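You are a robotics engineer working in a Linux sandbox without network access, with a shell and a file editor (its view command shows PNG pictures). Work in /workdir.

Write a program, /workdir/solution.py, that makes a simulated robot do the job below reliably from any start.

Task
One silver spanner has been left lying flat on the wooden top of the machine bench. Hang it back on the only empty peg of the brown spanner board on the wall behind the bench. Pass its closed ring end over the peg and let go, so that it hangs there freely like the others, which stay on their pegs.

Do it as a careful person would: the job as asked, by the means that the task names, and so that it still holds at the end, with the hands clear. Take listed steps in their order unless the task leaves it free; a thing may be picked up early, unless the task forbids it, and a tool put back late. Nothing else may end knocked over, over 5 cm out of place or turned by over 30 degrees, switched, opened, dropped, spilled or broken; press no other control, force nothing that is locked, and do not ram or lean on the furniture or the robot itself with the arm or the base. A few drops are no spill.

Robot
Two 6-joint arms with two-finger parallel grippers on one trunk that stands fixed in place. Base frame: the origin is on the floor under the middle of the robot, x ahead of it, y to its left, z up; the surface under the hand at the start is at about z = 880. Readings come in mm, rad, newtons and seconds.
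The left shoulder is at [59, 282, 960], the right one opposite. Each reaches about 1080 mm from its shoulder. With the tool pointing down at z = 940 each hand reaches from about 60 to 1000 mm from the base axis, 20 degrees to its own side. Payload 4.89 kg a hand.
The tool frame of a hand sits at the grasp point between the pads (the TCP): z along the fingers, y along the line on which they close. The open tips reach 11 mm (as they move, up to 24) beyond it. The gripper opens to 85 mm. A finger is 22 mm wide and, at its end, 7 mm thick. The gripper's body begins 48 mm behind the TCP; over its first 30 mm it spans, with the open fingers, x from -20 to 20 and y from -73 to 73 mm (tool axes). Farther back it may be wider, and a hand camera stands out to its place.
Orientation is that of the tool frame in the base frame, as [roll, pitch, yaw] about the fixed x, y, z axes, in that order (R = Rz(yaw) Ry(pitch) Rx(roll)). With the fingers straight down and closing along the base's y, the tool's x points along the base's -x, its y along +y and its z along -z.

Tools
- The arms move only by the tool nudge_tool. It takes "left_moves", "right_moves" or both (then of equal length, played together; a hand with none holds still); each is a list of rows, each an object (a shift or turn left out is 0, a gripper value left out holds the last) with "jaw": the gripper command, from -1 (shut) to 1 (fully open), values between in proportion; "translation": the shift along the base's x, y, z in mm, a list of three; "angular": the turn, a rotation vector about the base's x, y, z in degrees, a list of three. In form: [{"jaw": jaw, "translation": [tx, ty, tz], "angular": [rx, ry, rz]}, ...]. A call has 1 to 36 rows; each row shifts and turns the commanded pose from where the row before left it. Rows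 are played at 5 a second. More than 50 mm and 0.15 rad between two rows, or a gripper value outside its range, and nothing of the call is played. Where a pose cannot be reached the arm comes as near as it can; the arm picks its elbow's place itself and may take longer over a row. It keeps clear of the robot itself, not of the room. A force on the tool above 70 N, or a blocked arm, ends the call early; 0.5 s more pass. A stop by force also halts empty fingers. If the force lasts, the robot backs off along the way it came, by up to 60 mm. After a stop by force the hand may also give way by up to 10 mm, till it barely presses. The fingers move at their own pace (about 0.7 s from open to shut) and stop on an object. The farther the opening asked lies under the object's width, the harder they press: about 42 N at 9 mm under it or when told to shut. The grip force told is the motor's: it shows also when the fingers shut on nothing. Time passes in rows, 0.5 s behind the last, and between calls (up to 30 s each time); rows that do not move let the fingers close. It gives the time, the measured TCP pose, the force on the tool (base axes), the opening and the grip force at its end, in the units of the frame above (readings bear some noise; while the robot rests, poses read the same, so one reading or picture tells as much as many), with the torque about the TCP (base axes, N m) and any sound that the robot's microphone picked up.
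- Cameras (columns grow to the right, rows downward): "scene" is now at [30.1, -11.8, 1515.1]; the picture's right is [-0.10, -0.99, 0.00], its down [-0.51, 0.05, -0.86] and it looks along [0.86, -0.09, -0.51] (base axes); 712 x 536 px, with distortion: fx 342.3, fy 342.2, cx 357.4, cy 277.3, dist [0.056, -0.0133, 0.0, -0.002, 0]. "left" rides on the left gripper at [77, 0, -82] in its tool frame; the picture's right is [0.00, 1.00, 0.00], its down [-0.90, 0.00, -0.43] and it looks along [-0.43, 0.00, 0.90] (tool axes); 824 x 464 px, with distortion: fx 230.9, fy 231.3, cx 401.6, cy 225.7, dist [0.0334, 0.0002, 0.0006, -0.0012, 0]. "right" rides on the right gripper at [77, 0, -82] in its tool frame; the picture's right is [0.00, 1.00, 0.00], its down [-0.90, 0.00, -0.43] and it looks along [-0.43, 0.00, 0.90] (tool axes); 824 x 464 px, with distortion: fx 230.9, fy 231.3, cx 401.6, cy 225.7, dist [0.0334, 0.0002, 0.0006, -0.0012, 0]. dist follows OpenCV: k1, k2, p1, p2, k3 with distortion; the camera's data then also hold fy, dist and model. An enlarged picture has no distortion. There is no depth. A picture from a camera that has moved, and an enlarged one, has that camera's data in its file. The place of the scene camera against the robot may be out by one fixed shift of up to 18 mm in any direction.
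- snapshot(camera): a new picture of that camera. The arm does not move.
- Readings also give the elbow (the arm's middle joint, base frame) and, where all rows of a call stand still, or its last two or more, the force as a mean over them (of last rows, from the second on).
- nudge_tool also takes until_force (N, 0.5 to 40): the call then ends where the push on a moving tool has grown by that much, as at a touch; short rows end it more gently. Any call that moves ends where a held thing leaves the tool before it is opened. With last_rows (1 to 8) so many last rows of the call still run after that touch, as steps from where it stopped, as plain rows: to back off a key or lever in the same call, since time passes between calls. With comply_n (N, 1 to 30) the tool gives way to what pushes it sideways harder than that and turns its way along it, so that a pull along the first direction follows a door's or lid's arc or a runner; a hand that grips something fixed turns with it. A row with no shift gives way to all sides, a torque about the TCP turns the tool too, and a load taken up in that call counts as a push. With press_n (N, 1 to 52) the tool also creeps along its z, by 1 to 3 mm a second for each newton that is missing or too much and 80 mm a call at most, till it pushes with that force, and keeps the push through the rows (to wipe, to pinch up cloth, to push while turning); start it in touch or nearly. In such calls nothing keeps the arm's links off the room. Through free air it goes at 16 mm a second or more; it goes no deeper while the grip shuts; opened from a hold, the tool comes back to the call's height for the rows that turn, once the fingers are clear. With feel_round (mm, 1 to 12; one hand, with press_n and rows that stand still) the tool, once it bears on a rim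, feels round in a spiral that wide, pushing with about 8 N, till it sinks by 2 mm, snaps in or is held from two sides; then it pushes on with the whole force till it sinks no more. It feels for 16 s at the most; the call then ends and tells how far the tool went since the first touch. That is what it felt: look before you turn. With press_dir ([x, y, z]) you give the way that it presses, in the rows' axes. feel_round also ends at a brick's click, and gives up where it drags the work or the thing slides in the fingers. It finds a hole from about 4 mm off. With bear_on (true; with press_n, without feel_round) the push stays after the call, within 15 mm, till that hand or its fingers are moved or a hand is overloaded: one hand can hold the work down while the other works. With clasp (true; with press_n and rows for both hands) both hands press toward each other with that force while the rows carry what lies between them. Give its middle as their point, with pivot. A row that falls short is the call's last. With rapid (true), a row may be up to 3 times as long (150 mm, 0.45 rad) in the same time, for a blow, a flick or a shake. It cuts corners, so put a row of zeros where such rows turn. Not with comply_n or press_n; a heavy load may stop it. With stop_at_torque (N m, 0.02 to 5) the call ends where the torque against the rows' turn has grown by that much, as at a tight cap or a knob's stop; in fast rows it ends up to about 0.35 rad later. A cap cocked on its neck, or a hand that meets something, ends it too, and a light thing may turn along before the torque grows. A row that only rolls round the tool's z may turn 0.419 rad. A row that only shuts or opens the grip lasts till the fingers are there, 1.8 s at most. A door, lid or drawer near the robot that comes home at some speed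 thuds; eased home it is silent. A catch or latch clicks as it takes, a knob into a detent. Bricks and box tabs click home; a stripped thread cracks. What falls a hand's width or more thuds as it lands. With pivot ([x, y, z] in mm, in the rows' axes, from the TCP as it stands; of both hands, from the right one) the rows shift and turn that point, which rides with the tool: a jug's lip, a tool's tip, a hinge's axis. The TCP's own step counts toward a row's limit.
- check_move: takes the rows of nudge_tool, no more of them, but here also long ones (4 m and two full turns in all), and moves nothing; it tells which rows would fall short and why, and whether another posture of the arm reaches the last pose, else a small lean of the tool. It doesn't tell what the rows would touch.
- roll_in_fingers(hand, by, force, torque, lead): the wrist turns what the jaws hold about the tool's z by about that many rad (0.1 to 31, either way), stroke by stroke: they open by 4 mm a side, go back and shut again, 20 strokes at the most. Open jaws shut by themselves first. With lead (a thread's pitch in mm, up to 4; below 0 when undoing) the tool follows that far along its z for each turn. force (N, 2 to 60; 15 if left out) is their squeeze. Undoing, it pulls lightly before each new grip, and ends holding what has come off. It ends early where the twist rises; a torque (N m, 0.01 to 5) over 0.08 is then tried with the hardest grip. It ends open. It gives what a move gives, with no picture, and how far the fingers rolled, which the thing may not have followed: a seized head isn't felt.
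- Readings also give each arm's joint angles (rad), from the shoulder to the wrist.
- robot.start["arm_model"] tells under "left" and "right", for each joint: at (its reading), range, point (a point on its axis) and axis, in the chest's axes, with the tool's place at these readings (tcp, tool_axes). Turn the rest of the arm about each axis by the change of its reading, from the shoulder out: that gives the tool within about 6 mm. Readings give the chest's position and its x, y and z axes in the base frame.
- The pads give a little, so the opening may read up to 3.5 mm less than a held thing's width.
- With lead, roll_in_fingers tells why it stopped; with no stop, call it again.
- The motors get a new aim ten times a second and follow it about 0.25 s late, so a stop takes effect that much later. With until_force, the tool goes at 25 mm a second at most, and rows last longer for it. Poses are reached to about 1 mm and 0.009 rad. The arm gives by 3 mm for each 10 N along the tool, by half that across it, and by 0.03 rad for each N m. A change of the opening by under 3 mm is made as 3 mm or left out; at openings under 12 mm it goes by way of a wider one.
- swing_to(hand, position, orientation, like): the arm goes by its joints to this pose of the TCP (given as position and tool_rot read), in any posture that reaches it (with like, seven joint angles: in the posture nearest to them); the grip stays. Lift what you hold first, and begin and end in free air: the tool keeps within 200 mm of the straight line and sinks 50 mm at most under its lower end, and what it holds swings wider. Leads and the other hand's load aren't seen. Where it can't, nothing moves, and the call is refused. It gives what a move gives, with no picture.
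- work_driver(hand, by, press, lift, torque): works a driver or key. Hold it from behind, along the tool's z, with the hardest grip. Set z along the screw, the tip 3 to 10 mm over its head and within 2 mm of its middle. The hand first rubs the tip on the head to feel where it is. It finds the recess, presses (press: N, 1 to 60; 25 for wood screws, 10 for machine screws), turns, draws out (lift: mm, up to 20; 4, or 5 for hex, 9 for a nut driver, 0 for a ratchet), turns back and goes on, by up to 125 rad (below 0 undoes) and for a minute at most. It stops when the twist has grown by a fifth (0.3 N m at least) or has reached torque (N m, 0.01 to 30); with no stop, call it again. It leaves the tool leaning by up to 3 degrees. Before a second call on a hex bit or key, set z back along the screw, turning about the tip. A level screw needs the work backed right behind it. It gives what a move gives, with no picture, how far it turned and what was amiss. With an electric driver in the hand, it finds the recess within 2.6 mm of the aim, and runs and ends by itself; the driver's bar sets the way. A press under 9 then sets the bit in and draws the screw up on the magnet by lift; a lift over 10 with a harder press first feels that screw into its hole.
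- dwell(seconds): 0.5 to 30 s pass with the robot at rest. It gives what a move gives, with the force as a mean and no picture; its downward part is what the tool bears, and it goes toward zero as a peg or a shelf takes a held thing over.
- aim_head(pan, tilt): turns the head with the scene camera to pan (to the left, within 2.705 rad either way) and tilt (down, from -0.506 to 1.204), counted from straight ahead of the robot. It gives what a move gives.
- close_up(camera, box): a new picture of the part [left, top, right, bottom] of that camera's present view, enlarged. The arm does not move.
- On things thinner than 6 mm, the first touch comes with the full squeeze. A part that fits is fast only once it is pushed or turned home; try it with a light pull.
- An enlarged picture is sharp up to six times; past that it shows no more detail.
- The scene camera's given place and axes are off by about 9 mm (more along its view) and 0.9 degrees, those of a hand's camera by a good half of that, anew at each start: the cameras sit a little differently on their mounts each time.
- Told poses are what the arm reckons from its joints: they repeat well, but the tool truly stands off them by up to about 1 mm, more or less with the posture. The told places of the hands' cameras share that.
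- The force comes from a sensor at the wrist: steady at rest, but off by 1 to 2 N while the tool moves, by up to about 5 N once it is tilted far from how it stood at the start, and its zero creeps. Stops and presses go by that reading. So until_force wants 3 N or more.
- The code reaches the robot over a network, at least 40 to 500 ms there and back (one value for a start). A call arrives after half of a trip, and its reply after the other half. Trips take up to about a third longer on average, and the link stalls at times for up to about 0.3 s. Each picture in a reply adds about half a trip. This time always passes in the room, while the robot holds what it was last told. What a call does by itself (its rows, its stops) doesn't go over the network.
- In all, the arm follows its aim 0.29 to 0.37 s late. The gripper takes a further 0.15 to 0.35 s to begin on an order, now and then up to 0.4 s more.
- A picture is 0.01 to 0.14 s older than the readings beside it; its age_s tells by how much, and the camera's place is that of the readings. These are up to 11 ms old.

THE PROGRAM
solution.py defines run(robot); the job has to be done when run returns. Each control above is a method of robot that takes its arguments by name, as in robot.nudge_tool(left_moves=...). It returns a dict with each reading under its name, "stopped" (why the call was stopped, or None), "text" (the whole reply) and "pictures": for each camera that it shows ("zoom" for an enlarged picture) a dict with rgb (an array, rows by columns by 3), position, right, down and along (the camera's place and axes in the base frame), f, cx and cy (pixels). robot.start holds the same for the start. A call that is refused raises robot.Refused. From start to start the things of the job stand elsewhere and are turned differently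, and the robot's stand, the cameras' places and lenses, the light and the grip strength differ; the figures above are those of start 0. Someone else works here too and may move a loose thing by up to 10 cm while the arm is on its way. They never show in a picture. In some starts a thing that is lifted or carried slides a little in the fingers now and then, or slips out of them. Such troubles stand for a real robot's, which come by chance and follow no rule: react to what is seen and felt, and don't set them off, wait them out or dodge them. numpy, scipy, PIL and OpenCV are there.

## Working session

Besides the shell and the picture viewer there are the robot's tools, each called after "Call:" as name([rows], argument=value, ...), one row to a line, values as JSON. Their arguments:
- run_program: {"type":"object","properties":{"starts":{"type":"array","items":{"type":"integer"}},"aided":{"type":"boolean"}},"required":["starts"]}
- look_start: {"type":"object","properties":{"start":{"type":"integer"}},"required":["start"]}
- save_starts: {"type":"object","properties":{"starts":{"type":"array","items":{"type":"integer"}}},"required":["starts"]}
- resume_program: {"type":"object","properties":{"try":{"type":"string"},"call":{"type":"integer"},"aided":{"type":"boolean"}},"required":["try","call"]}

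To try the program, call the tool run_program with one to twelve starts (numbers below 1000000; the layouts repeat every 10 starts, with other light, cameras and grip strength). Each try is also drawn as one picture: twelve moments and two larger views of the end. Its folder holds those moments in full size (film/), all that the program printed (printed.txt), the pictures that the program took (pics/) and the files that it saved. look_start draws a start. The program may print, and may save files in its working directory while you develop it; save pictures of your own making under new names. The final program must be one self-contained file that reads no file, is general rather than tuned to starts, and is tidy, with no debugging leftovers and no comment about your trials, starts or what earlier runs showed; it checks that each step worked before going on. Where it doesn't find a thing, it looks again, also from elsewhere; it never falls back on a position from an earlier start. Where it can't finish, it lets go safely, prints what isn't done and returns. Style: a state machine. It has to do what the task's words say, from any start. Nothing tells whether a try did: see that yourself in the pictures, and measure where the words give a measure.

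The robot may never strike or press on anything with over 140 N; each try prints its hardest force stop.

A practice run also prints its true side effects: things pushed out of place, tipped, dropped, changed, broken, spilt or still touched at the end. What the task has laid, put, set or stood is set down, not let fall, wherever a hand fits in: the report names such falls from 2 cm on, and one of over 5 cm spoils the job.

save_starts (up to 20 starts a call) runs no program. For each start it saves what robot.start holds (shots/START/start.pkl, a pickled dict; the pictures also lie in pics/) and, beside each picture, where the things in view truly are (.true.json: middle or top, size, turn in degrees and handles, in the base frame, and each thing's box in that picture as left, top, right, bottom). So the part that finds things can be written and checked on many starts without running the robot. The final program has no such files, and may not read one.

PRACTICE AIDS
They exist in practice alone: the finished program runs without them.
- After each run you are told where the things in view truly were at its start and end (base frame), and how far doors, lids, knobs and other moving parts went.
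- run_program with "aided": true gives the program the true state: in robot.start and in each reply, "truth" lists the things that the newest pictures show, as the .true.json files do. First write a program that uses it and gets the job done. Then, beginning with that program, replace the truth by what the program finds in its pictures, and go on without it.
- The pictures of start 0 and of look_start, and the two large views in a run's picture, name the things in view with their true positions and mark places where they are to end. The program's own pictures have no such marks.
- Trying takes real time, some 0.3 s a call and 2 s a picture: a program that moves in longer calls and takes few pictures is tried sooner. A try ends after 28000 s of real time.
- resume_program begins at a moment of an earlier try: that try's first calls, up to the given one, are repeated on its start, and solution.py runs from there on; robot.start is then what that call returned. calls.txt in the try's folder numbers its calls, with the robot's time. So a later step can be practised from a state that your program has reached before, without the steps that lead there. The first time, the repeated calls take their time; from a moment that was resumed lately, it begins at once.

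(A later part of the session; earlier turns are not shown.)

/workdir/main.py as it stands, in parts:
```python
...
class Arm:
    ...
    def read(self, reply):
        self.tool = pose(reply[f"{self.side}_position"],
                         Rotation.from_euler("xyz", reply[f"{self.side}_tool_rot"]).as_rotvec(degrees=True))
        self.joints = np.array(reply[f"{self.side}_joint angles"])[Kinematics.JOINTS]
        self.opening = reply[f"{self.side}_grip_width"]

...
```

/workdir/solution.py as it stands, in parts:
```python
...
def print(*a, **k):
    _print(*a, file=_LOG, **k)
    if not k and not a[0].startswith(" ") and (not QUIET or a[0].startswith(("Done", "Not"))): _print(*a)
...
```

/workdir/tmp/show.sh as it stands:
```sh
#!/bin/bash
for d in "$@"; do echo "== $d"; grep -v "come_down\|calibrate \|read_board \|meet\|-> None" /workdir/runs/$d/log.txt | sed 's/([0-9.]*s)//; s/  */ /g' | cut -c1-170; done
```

```bash
cd /workdir; sed -n 960,1426p main.py
```

```text
    best, best_worth, judged = None, -np.inf, set()
    for worth, i, tool, opening in sorted(options, key=lambda option: -option[0]):
        if worth <= best_worth:
            break
        if i in judged:
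            continue
        judged.add(i)
        if can_come_down(arm, spanner @ tool, opening)[0]:
            held = np.linalg.inv(tool)
            hangs = ring_in_sight(arm, held) and plan_hanging(arm, peg_tip, held) is not None
            worth -= 4 * (not hangs)
            if worth > best_worth:
                best, best_worth = Grasp(held, opening), worth
    return best


def rate_shifts(arm, spanner, clutter, shifts):
    """How much good it would do to draw the spanner by each shift: into the open, and toward easy reach."""
    ends = np.maximum(place(spanner, SPANNER_AXIS), (-np.inf, -np.inf, BENCH_TOP + 8)) + shifts[:, None]
    on_bench = place(np.linalg.inv(arm.bench), ends)
    open_room = np.minimum.reduce([machine_distance(on_bench), clutter.distance(ends), on_bench[..., 0] - BENCH_FRONT])
    astray = np.linalg.norm(on_bench.mean(axis=1)[:, None] - np.vstack([OPEN_SPOTS[:2], TURNING_SPOTS]), axis=-1)
    sideways = np.linalg.norm(np.cross(shifts, spanner[:3, 0]), axis=1) * abs(spanner[2, 1])    # topples it
    return (np.minimum(open_room, 60).mean(axis=1) + np.minimum(open_room.min(axis=1), 20)
            + 0.5 * sideways - 0.5 * astray.min(axis=1))


def plan_drag(arm, spanner, clutter, failures):
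    """Where the shut fingertips can bear on the shank and draw it into the open, flat; or None."""
    slants = [(0, 0)] + [(lean, 0) for lean in (-40, -20, 20, 40)] + [(0, tilt) for tilt in (-58, -40, -20, 20, 40, 58)]
    along, spin, slant = grid(np.arange(20, 150, 21), np.arange(0, 360, 30), range(len(slants))).T
    lean, tilt = np.array(slants)[slant.astype(int)].T
    turns = pose_from_axes(np.zeros(3), spanner[:3, 0], -UP) @ pose(turn=np.outer(spin, UP))
    turns = turns @ pose(turn=np.column_stack([lean, tilt, 0 * spin]))
    lowest = np.column_stack([-10.5 * np.sign(tilt), 7 * np.sign(lean), 0 * spin + FINGERTIP])
    top = np.hypot(SHANK_HALF_WIDTH * spanner[2, 1], 2.5 * spanner[2, 2])
    tools = pose(place(spanner, np.outer(-along, (1, 0, 0))) + top * UP) @ turns @ pose(-lowest)
    dislike = (0.15 * abs(along - 83) + 0.3 * abs(lean + tilt) + 25 * failed_before(tools, failures)
               + 0.1 * tools[:, 2, 3])
    usable = can_come_down(arm, tools, 0)
    tools, dislike = tools[usable], dislike[usable]

    shifts, options = pose(turn=np.outer(np.arange(0, 360, 30), UP))[:, :3, 0] * DRAG_LENGTH, []
    for shift, worth in zip(shifts, rate_shifts(arm, spanner, clutter, shifts)):
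        room = np.min([room_for_hand(arm, shifted(tools, share * shift), 0, clutter) for share in (0, 0.5, 1)], axis=0)
        options += [(worth - dislike[i] + 3 * min(room[i], 5), Drag(tools[i], shift))
                    for i in np.flatnonzero(room > 1.5)]
    options.sort(key=lambda option: -option[0])
    return next((drag for _, drag in options[:150] if can_come_down(arm, shifted(drag.tool, drag.shift), 0)[0]), None)


# ------------------------------------------------------------------ the job

class Job:
    """The state machine: each state does one step, checks it, and returns the state that follows."""

    MOST_VISITS = 40

    def __init__(self, robot):
        self.robot = robot
        self.arm = None
        self.sides = []                             # the arms that have not been tried yet
        self.bench = None
        self.wood_warmth = None
        self.peg = None                             # index of the empty peg
        self.peg_tip = None
        self.last_seen = None                       # where the spanner was last known to be
        self.spots = []                             # the places that this round of the search has yet to look at
        self.doubtful = []                          # poses of things that might be the spanner
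        self.search_rounds = 0
        self.spanner = None                         # pose of the lying spanner
        self.plan = None                            # the grasp or drag that is under way
        self.failures = []                          # tool poses at which a grasp or drag did not work out
        self.hanging = None                         # tool pose with the ring on the peg
        self.way_out = UP                           # the direction in which the hand gets clear
        self.resume = self.survey                   # where to go on after a setback with an empty hand
        self.hung = False

    def run(self):
        state, visits = self.survey, collections.Counter()
        while state is not None:
            visits[state] += 1
            if visits[state] > self.MOST_VISITS:
                state = self.finish
            try:
                state = state()
            except (Setback, self.robot.Refused) as trouble:
                print(f"{state.__name__}: {trouble}")
                state = None if state == self.finish else self.recover
        print("Done: the spanner hangs on its peg." if self.hung else "Not done: the spanner is not on its peg.")

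    def on_bench(self, *point):
        return place(self.bench, point)

    @property
    def peg_axis(self):
        return self.bench[:3, :3] @ PEG_AXIS

    # --- getting to know the place

    def head_views(self):
        """Views of the head's camera all round; then again, with the hands drawn out of its sight."""
        yield View(self.robot.start["pictures"]["scene"])
        for hands_aside in (False, True):
            if hands_aside:
                self.robot.nudge_tool(left_moves=[{"translation": [-12, 7, 0]}] * 10,
                                      right_moves=[{"translation": [-12, -7, 0]}] * 10)
            for pan in (0.0, -0.6, 0.6, -1.1, 1.1):
                self.robot.aim_head(pan=pan, tilt=0.2)
                yield View(self.robot.snapshot(camera="scene")["pictures"]["scene"])

    def survey(self):
        """Find the board with the head's camera."""
        for view in self.head_views():
            rough = find_board(view)
            if rough is not None:
                box = view.box_round(place(rough, board_outline(90, 5)))
                enlarged = View(self.robot.close_up(camera="scene", box=box)["pictures"]["zoom"])
                self.bench = fit_board(enlarged, rough, (12, 12, 12, 0.7, 0.7, 2), (8, 3, 1.2))[0]
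                self.sides = ["right", "left"] if self.on_bench(*SEARCH_SPOTS[1])[1] < 0 else ["left", "right"]
                return self.choose_arm
        print("survey: the spanner board is nowhere to be seen")
        return self.finish

    def choose_arm(self):
        """Take the next arm that has not been tried."""
        if not self.sides:
            print("choose_arm: neither arm reaches the peg")
            return self.finish
        if self.arm is not None:
            self.arm.travel(self.arm.kinematics.rest)
        self.arm = Arm(self.robot, self.sides.pop(0), self.bench)
        return self.calibrate

    def calibrate(self):
        """Learn how the hand's camera sits; against another background if the fingers do not show well."""
        self.resume = self.calibrate
        if self.arm.calibrate():
            return self.read_board
        for spot in place(self.bench, SEARCH_SPOTS[:3]):
            if self.arm.look(spot + 420 * UP, spot) and self.arm.calibrate():
                return self.read_board
        raise Setback("the hand's camera does not show the fingers")

    def board_views(self):
        """Views of the whole board by the hand's camera, from one place after another."""
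        middle = self.on_bench(0, 0, 1400)
        for x, y, z in ((-480, -290, 1400), (-430, -330, 1440), (-560, -250, 1470), (-480, 200, 1450)):
            if self.arm.look(self.on_bench(x, y, z), middle, [UP, -UP]):
                yield self.arm.close_up(place(self.bench, board_outline(55, 5).reshape(-1, 3)))

    def read_board(self):
        """Measure where the board is, and see which of its pegs is empty."""
        self.resume = self.read_board
        for view in self.board_views():
            bench, contrast = fit_board(view, self.bench, (20, 20, 5, 0.2, 0.2, 2), (20, 8, 3, 1.2))
            evidence = hung_evidence(view, bench)
            if np.sort(contrast)[1] > 0.5 and (evidence < HUNG).sum() == 1:
                break
        else:
            raise Setback("no single empty peg is to be seen")
        self.bench = self.arm.bench = bench
        self.arm.margin = 25.0
        self.peg = int(np.nanargmin(evidence))
        self.peg_tip = place(bench, PEG_ROOTS[self.peg] + PEG_LENGTH * PEG_AXIS)
        warmth, seen = view.sample(view.warmth(), place(bench, board_outline(-15, 30)))
        self.wood_warmth = np.median(warmth[seen])
        if plan_hanging(self.arm, self.peg_tip, pose((95, 0, FINGERTIP - HALF_THICK))) is None:
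            return self.choose_arm
        return self.start_search

    # --- finding the spanner

    def in_sight(self, eye, target):
        """Whether there is room for an eye, and no machine between it and a point on or near the bench."""
        room = machine_distance(place(np.linalg.inv(self.bench), np.linspace(eye, target, 40)[:-6]))
        return bool(room[0] > 50 and room.min() > 0)

    def views_round(self, middle, reach, stances):
        """Enlarged views of what lies within reach of a point, from as near to each stance as the camera gets."""
        def eyes_at(rows):
            bearing, aside, height = np.transpose(rows)
            outward = (self.bench @ pose(turn=np.outer(bearing, UP)))[:, :3, 0]
            return middle + aside[:, None] * outward + height[:, None] * UP

        region, views = middle + grid((-reach, reach), (-reach, reach), (0,)), []
        others = eyes_at(grid(np.arange(0, 360, 30), (70, 140, 220, 300), (240, 290, 350, 420, 490)))
        for wish in eyes_at(stances):
            eyes = (eye for eye in sorted([wish, *others], key=lambda eye: np.linalg.norm(eye - wish))
                    if self.in_sight(eye, middle) and all(np.linalg.norm(eye - view.origin) > 90 for view in views))
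            if any(self.arm.look(eye, middle) for eye in itertools.islice(eyes, 50)):
                views.append(self.arm.close_up(region))
        return views

    def start_search(self):
        """List the places to look at, beginning where the spanner was last."""
        self.resume = self.start_search
        self.spots = list(place(self.bench, SEARCH_SPOTS))
        if self.last_seen is not None:
            x, y, _ = place(np.linalg.inv(self.bench), self.last_seen)
            self.spots.append(self.on_bench(min(x, -120), y, BENCH_TOP))
            self.spots.sort(key=lambda spot: np.linalg.norm((spot - self.last_seen)[:2]))
        self.arm.set_opening(FULL_OPENING)
        return self.search

    def search(self):
        """Look at one place after another till the spanner shows, then at what might be it, then from other sides."""
        self.resume = self.search
        while self.spots:
            spot = self.spots.pop(0)
            views = self.views_round(spot, 190, SEARCH_STANCES + (40 * self.search_rounds, 0, 0))
            found, self.spanner = detect_spanner(views, spot, self.bench) if len(views) > 1 else (0.0, None)
            if found >= PLAIN:
                return self.inspect
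            if found:
                self.doubtful.append(self.spanner)
        if self.doubtful:
            self.spanner = self.doubtful.pop(0)
            return self.inspect
        self.search_rounds += 1
        print("search: the spanner is not to be seen")
        return self.start_search if self.search_rounds < 3 else self.finish

    def inspect(self):
        """View the spanner and what stands round it from several sides, and choose how to take it."""
        middle = place(self.spanner, SPANNER_MIDDLE)
        views = self.views_round(middle, 115, CLOSE_STANCES)
        if len(views) < 2:
            raise Setback("the camera cannot get round the spanner")
        rolls = self.spanner @ pose(turn=np.outer(np.arange(0, 180, 10), (1, 0, 0)))
        spanner = SPANNER.fit(views, SPANNER.best(views, rolls, 1.5), (3, 3, 3, 6, 2, 1.5), SPANNER_MIDDLE)
        found = likeness(views, spanner, self.bench)
        if found < FAINT:
            raise Setback("a closer look shows no spanner there")
        if found >= PLAIN:
            self.doubtful, self.search_rounds = [], 0
        self.spanner, self.last_seen, self.resume = at_rest(views, spanner), middle, self.start_search

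        nearby = FIXTURES.fit(views, self.bench, (4, 4, 0, 0, 0, 0), np.zeros(3))
        self.arm.bench = nearby if max(FIXTURES.clarity(views, nearby).values()) > 0.25 else self.bench
        clutter = Clutter(views, self.spanner, self.wood_warmth)
        if abs(self.spanner[2, 1]) < np.sin(np.radians(20)):
            self.plan = plan_grasp(self.arm, self.spanner, clutter, self.peg_tip, self.failures)
            if self.plan is not None:
                return self.reach_down
        self.plan = plan_drag(self.arm, self.spanner, clutter, self.failures)
        if self.plan is None:
            raise Setback("there is no room for the fingers at the spanner")
        return self.drag

    # --- picking it up

    def hover(self, tool, opening):
        """Bring the hand over a pose at the spanner, which counts as a failure unless it ends in a hold."""
        self.way_out = UP
        self.failures.append(tool)
        self.arm.set_opening(opening)
        if not self.arm.travel_to_any(shifted(tool, HOVER * UP)[None], room=2):
            raise Setback("the hand cannot get over the spanner")

    def lower(self, tool, height, step):
        """Go straight to a height over a tool pose, without touching anything."""
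        if self.arm.straight(shifted(tool, height * UP), step, until_force=5):
            raise Setback("the hand met something on its way down")

    def look_again(self):
        """See that the spanner still lies where it did, and correct its place by what the hand's camera shows."""
        view = self.arm.close_up(place(self.spanner, grid((25, -180), (-25, 25), (0,))))
        spanner = SPANNER.fit([view], self.spanner, (1.5, 1.5, 0, 0, 0, 1), SPANNER_MIDDLE)
        parts = SPANNER.clarity([view], spanner)
        moved = np.linalg.norm(place(spanner, SPANNER_AXIS) - place(self.spanner, SPANNER_AXIS), axis=1).max()
        if min(parts["shank"], max(parts["ring"], parts["jaw"])) < 0.15 or moved > 5:
            raise Setback("the spanner is no longer where it was seen")
        self.spanner = spanner

    def reach_down(self):
        """Lower the fingers on either side of the shank till they touch what it lies on."""
        arm, grasp = self.arm, np.linalg.inv(self.plan.held)
        self.hover(self.spanner @ grasp, self.plan.opening)
        self.look_again()
        self.lower(self.spanner @ grasp, 45.0, 5.0)
        self.look_again()
        tool = self.spanner @ grasp
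        arm.settle_at(shifted(tool, 40 * UP), until_force=6)
        self.lower(tool, 8.0, 3.0)
        arm.straight(shifted(tool, -6 * UP), 1.0, until_force=4)
        if arm.tool[2, 3] > tool[2, 3] + 2.5:
            raise Setback("the fingers came down on something")
        return self.take

    def take(self):
        """Shut the fingers on the shank."""
        arm = self.arm
        arm.set_opening(0)
        if abs(arm.opening - 2 * SHANK_HALF_WIDTH) > 3.5:
            arm.set_opening(self.plan.opening)
            raise Setback("the fingers did not close on the shank")
        self.failures.pop()
        arm.held = np.linalg.inv(arm.tool) @ self.spanner
        arm.held[1, 3] = 0
        return self.lift

    def hold_upright(self, rise=0.0):
        """Bring the hand to where it holds the spanner upright, low over the bench; tells whether it could."""
        turns = grid((-13, 13), (0,), (0, -15, -30))
        tools = self.bench @ pose(TURNING_SPOTS[:, None], turns * UP) @ pose(turn=turns * (1, 0, 0)) @ UPRIGHT
        return any(self.arm.travel_to_any(shifted(tools.reshape(-1, 4, 4), height * UP), rise=rise)
                   for height in (345, 375, 410))

    def lift(self):
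        """Raise the spanner and turn it upright; then it cannot slide off the fingertips."""
        arm = self.arm
        arm.bench = self.bench
        if not (self.can_hang() and self.hold_upright(rise=HOVER)):
            arm.straight(shifted(arm.tool, HOVER * UP), 16.0)
        return self.carry

    def drag(self):
        """Draw a spanner that is on edge or hemmed in a little way, so that it comes to lie flat and free."""
        arm, (tool, shift) = self.arm, self.plan
        self.hover(tool, 0)
        self.lower(tool, 8.0, 4.0)
        if not arm.straight(shifted(tool, -6 * UP), 1.0, until_force=3):
            raise Setback("the fingers did not meet the spanner")
        arm.play([{"translation": (shift / 16).tolist()}] * 16, press_n=5, press_dir=[0, 0, -1])
        arm.withdraw(UP)
        return self.start_search

    def lay_down(self):
        """Set the spanner down in an open place, to take it up again in a better grip.

        If it is askew in the fingers, the bench turns it level as the hand comes down.
        """
        arm = self.arm
        self.way_out, self.resume = UP, self.start_search
        if arm.tool[2, 3] > BENCH_TOP + 420:
            self.hold_upright()
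        level = pose_from_axes((arm.held[0, 3], 0, FINGERTIP - HALF_THICK), arm.held[:3, 0], UP)
        for spot, way in itertools.product(place(self.bench, OPEN_SPOTS), (1, -1)):
            lying = pose_from_axes(spot + HALF_THICK * UP, way * self.bench[:3, 1], -UP) @ pose(-SPANNER_MIDDLE)
            tool = lying @ np.linalg.inv(level)
            above = shifted(tool, np.outer((1, 2), HOVER * UP))
            if can_come_down(arm, tool, 24)[0] and arm.travel_to_any(above, room=2):
                if not arm.straight(shifted(tool, 12 * UP), 5.0, until_force=15):
                    arm.straight(shifted(tool, -2 * UP), 1.0, until_force=10)
                self.last_seen = spot
                arm.set_opening(24, rows=3)
                arm.withdraw(UP)
                return self.start_search
        raise Setback("there is no free place to set the spanner down")

    # --- hanging it up

    def measure_held(self):
        """See how the spanner sits in the fingers; returns how far its ring has moved in them (inf if unseen)."""
        arm = self.arm
        along, tilt = grid(np.arange(20, 145, 1.5), np.arange(-40, 41, 2.5)).T
        between_pads = arm.held[:3, 3] - arm.held[:3, 0] * arm.held[0, 3] / arm.held[0, 0]
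        ways = pose(between_pads[2] * UP, np.outer(tilt, (0, 1, 0))) @ pose(np.outer(along, (1, 0, 0)))
        round_ring = place(arm.held, grid((28, -50), (-28, 28), (0,)))
        for region, within in ((round_ring, 12), (ways[:, :3, 3], np.inf)):
            view = arm.close_up(place(arm.tool, region))
            tool = view.pose @ np.linalg.inv(arm.camera)
            spanner = SPANNER.fit([view], SPANNER.best([view], tool @ ways, 0.8), (1.5, 1, 1.5, 1, 1, 0.7), np.zeros(3))
            held = np.linalg.inv(tool) @ spanner
            moved = np.linalg.norm(held[:3, 3] - arm.held[:3, 3])
            if SPANNER.clarity([view], spanner)["ring"] > 0.35 and moved < within:
                arm.held = held
                return moved
        return np.inf

    def can_hang(self):
        """Plan the hanging for the spanner as it sits in the fingers; tells whether there is a way."""
        arm = self.arm
        self.hanging = plan_hanging(arm, self.peg_tip, arm.held) if ring_in_sight(arm, arm.held) else None
        return self.hanging is not None

    def before_peg(self, distance):
        """The tool pose with the ring on the peg's line, this far short of its tip."""
        ring = place(self.hanging, self.arm.held[:3, 3])
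        return shifted(self.hanging, self.peg_tip + distance * self.peg_axis - ring)

    def carry(self):
        """Bring the spanner before the empty peg, and see whether it still sits in the fingers as it did."""
        self.resume = self.start_search
        if not (self.can_hang() and self.arm.travel_to_any(self.before_peg(60)[None], room=12)):
            return self.lay_down
        self.way_out = self.peg_axis
        moved = self.measure_held()
        if np.isinf(moved):
            print("carry: the ring is not to be seen in the hand")
            return self.lay_down
        return self.aim if moved < 3 else self.carry

    def aim(self):
        """Fix the peg's tip by looking past the ring on either side."""
        arm, across, origins, directions = self.arm, self.bench[:3, 1], [], []
        for side in (-1, 1):
            tool = self.before_peg(55)
            eye, ring = place(tool, arm.camera[:3, 3]), place(tool, arm.held[:3, 3])
            beyond = eye + unit(ring - eye) * np.linalg.norm(self.peg_tip - eye)
            arm.straight(shifted(tool, across * ((self.peg_tip - beyond) @ across + 34 * side)))
            view = arm.close_up(self.peg_tip + grid(*[(-25, 25)] * 3))
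            origins.append(view.origin)
            directions.append(find_peg_tip(view, self.peg_tip, 10))
        tip, miss = meet(origins, directions)
        if miss > 1.5 or np.linalg.norm(tip - self.peg_tip) > 18:
            raise Setback("the two views of the peg do not agree")
        self.peg_tip = tip
        arm.straight(self.before_peg(30))
        return self.thread

    def thread(self):
        """Pass the ring over the peg and lower it until the peg bears it."""
        arm = self.arm
        arm.settle_at(self.before_peg(13), until_force=5)
        if self.measure_held() > 3:
            raise Setback("the spanner has moved in the fingers")
        arm.settle_at(self.before_peg(13), until_force=5)
        self.resume = self.verify
        if arm.straight(self.before_peg(-HANG_DEPTH), 2.0, until_force=4):
            raise Setback("the ring met the peg")
        if not arm.straight(shifted(arm.tool, -11 * UP), 0.6, until_force=3):
            raise Setback("the peg does not bear the ring")
        return self.release

    def release(self):
        """Let go slowly, so that the spanner comes to hang without swinging, and draw back."""
        self.last_seen = self.peg_tip
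        self.arm.set_opening(58, rows=11)
        self.arm.withdraw(self.peg_axis)
        return self.verify

    def verify(self):
        """See that a spanner now hangs on the peg that was empty."""
        for view in itertools.islice(self.board_views(), 2):
            if hung_evidence(view, self.bench)[self.peg] > 2 * HUNG:
                self.hung = True
                return self.finish
        print("verify: the peg is still empty")
        return self.start_search

    # --- setbacks, and the end

    def recover(self):
        """Draw the hand out of tight places, and go on by what it holds."""
        arm = self.arm
        if arm is None:
            return self.resume
        arm.read(self.robot.dwell(seconds=1))
        if arm.held is not None and arm.opening < NOTHING_HELD:
            self.last_seen, arm.held = place(arm.tool @ arm.held, SPANNER_MIDDLE), None
        arm.withdraw(self.way_out)
        return self.resume if arm.held is None else self.carry

    def finish(self):
        """Set down what the hand may still hold, and bring the arm back to rest."""
        if self.arm is not None:
            self.recover()
            if self.arm.held is not None:
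                self.lay_down()
            self.arm.travel(self.arm.kinematics.rest)
        return None


def run(robot):
    Job(robot).run()
```

```bash
cd /workdir; ls runs | tail -15; tmp/show.sh 026_start113 026_start116 026_start117
```

```text
024_start3
024_start4
024_start5
025_start0
025_start7
026_start110
026_start111
026_start112
026_start113
026_start114
026_start115
026_start116
026_start117
026_start118
026_start119
== 026_start113
START_SEARCH detect_spanner 3 [429. -52. 880.] -> 0.55 [372.3 -0.8 882.6] x[-1. 0. 0.01] roll -3 
INSPECT at_rest 5 [372.2 -0.5 883.3] x[-1. 0. 0.01] roll -1 [0.7 0.68 0.58 0.6 0.68] 
 plan_grasp bench [988. 150.7] [72. 0. 20.7] [0. 0. 0.] 24.4 
REACH_DOWN TAKE LIFT route [ 466. -80. 1141.] z-0.77 [ 539. -60. 1211.] z-0.53 [ 569. -72. 1225.] z-0.00 
lift: the spanner has slipped in the fingers
RECOVER recover tool [ 367. -3. 1031.] w 0.0 last [ 378. -4. 1011.] 
START_SEARCH detect_spanner 3 [378. -4. 880.] -> 0.52 [367.1 -1.8 882.3] x[-1. -0.04 0.01] roll -0 
INSPECT at_rest 5 [367.2 -1.6 883.1] x[-1. -0.04 0.01] roll 1 [0.72 0.66 0.51 0.6 0.72] 
 plan_grasp bench [988.1 150.6] [76. 0. 20.7] [0. 0. 0.] 24.4 
REACH_DOWN TAKE LIFT route [ 588. -84. 1184.] z-0.74 [ 537. -58. 1165.] z-0.54 [ 569. -72. 1225.] z-0.00 
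lift: the spanner has slipped in the fingers
RECOVER recover tool [ 588. -85. 1184.] w 0.0 last [ 604. -94. 1171.] 
START_SEARCH detect_spanner 3 [604. -94. 880.] -> 0.56 [705.9 -64.2 882.3] x[-0.43 0.9 0.01] roll -3 
INSPECT at_rest 5 [705.7 -64.2 883.3] x[-0.43 0.9 0. ] roll -1 [0.59 0.63 0.56 0.56 0.59] 
 plan_grasp bench [988.3 150.3] [96. 0. 20.7] [0. 0. 0.] 24.4 
REACH_DOWN TAKE LIFT route [ 735. -71. 1038.] z-0.98 [ 639. -72. 1225.] z0.00 
lift: the spanner has slipped in the fingers
RECOVER recover tool [ 712. -76. 1019.] w 0.0 last [705. -64. 939.] 
START_SEARCH detect_spanner 3 [705. -64. 880.] -> 0.50 [705. -64.7 883. ] x[-0.42 0.91 0. ] roll 6 
INSPECT at_rest 5 [704.8 -64.7 883.6] x[-0.42 0.91 0. ] roll -1 [0.6 0.64 0.58 0.56 0.59] 
 plan_grasp bench [987.1 150.3] [96. 0. 20.7] [0. 0. 0.] 24.4 
REACH_DOWN reach_down: the fingers came down on something
RECOVER recover tool [ 712. -76. 1021.] w 24.0 last [705. -65. 883.] 
START_SEARCH detect_spanner 3 [705. -65. 880.] -> 0.50 [ 752.7 -130.1 883.5] x[-0.42 0.91 0.01] roll 4 
INSPECT at_rest 5 [ 752.5 -130.1 884. ] x[-0.42 0.91 0. ] roll 2 [0.66 0.65 0.58 0.53 0.67] 
 plan_grasp bench [986.9 150.8] [96. 0. 20.7] [0. 0. 0.] 24.4 
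REACH_DOWN TAKE LIFT route [ 777. -175. 1090.] z-0.89 [ 639. -112. 1225.] z-0.00 
lift: the spanner has slipped in the fingers
RECOVER recover tool [ 775. -165. 1067.] w 0.0 last [ 778. -156. 1045.] 
START_SEARCH detect_spanner 3 [ 778. -156. 880.] -> 0.64 [ 769.1 -141.9 883. ] x[-0.21 0.98 0.01] roll 1 
INSPECT at_rest 5 [ 769. -141.7 883.6] x[-0.21 0.98 0.01] roll 1 [0.67 0.65 0.52 0.51 0.66] 
 plan_grasp bench [986.8 151.1] [96. 0. 20.7] [0. 0. 0.] 24.4 
REACH_DOWN TAKE LIFT route [ 788. -184. 1090.] z-0.89 [ 639. -112. 1225.] z-0.00 
CARRY route [ 733. -76. 1325.] z0.05 [ 863. -86. 1464.] z0.00 
 measure_held 3.7 [92.4 0.1 22.3] [-0.4 0.3 -0.4] 
CARRY route [ 861. -85. 1468.] z-0.01 
 measure_held 0.1 [92.5 0.1 22.4] [ 0.1 0.3 -0.2] 
THREAD measure_held 0.1 [92.4 0. 22.3] [ 0.1 -0.3 0. ] 
RELEASE VERIFY FINISH RECOVER Done: the spanner hangs on its peg.
== 026_start116
START_SEARCH detect_spanner 3 [ 430. -103. 880.] -> 0.62 [368.5 -61.8 883.8] x[0.96 0.27 0.01] roll -1 
INSPECT at_rest 5 [368.1 -61.7 884.9] x[0.96 0.26 0.01] roll 1 [0.57 0.6 0.5 0.58 0.58] 
 plan_grasp bench [990.4 100.3] [96. 0. 20.7] [0. 0. 0.] 24.4 
REACH_DOWN TAKE take: the fingers did not close on the shank
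RECOVER recover tool [ 355. -65. 1024.] w 24.8 last [368. -62. 884.] 
START_SEARCH detect_spanner 3 [368. -62. 880.] -> 0.58 [415.5 -93.8 883.2] x[0.96 0.29 0.01] roll 5 
INSPECT at_rest 5 [414.6 -94.2 885.6] x[0.96 0.29 0. ] roll 2 [0.56 0.6 0.47 0.58 0.54] 
 plan_grasp bench [989.5 100.2] [96. 0. 20.7] [0. 0. 0.] 24.4 
REACH_DOWN TAKE LIFT route [ 553. -113. 1193.] z-0.60 [ 570. -123. 1225.] z0.00 
CARRY route [ 746. -128. 1378.] z0.13 [ 859. -102. 1464.] z-0.00 
 measure_held 0.6 [96.7 0.2 21.6] [-0. 0.6 0.4] 
THREAD measure_held 0.2 [96.6 0.2 21.4] [0.2 0.5 0.4] 
RELEASE VERIFY FINISH RECOVER Done: the spanner hangs on its peg.
== 026_start117
START_SEARCH detect_spanner 3 [ 429. -100. 880.] -> 0.59 [365.4 -49.5 882.5] x[-1. 0.01 0. ] roll 1 
INSPECT at_rest 5 [364.5 -49.4 884. ] x[-1. 0. 0.] roll -1 [0.62 0.66 0.28 0.57 0.61] 
 plan_grasp bench [988.8 101.3] [76. 0. 20.7] [0. 0. 0.] 24.4 
REACH_DOWN TAKE LIFT route [ 576. -138. 1180.] z-0.75 [ 554. -130. 1210.] z-0.38 [ 569. -120. 1225.] z-0.00 
lift: the spanner has slipped in the fingers
RECOVER recover tool [ 496. -87. 1103.] w 0.0 last [ 509. -91. 1086.] 
START_SEARCH detect_spanner 3 [509. -91. 880.] -> 0.51 [506. -73.4 883. ] x[-0.96 0.28 0.02] roll -7 
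INSPECT at_rest 5 [505.9 -72.2 883.4] x[-0.96 0.28 0. ] roll 1 [ 0.61 0.63 -0.33 0.53 0.56] 
 plan_grasp bench [988.9 101.2] [96. 0. 20.7] [0. 0. 0.] 24.4 
REACH_DOWN TAKE LIFT route [ 621. -108. 1269.] z-0.61 [ 603. -134. 1203.] z-0.55 [ 569. -120. 1225.] z-0.00 
CARRY route [ 744. -142. 1377.] z0.13 [ 860. -132. 1464.] z0.00 
 measure_held 6.0 [98.1 0.1 27.2] [-0.1 0.5 -0.2] 
CARRY route [ 853. -131. 1462.] z-0.01 
 measure_held 0.5 [98. 0.1 26.8] [ 0.2 -0.3 0.1] 
THREAD measure_held 0.2 [98. 0.1 26.9] [-0.8 -0. -0.2] 
RELEASE VERIFY FINISH RECOVER Done: the spanner hangs on its peg.
```

```bash
cd /workdir; cp main.py solution.py; cmp main.py solution.py && python -c "import ast,sys; ast.parse(open('solution.py').read()); print('ok')"; grep -n "open(\|pickle\|truth\|imwrite\|import " solution.py; md5sum solution.py
```

```text
ok
9:import collections
10:import itertools
12:import cv2
13:import numpy as np
14:from scipy import ndimage
15:from scipy.spatial.transform import Rotation
37312b1e56ad320cc6f3450aff53afeb  solution.py
```

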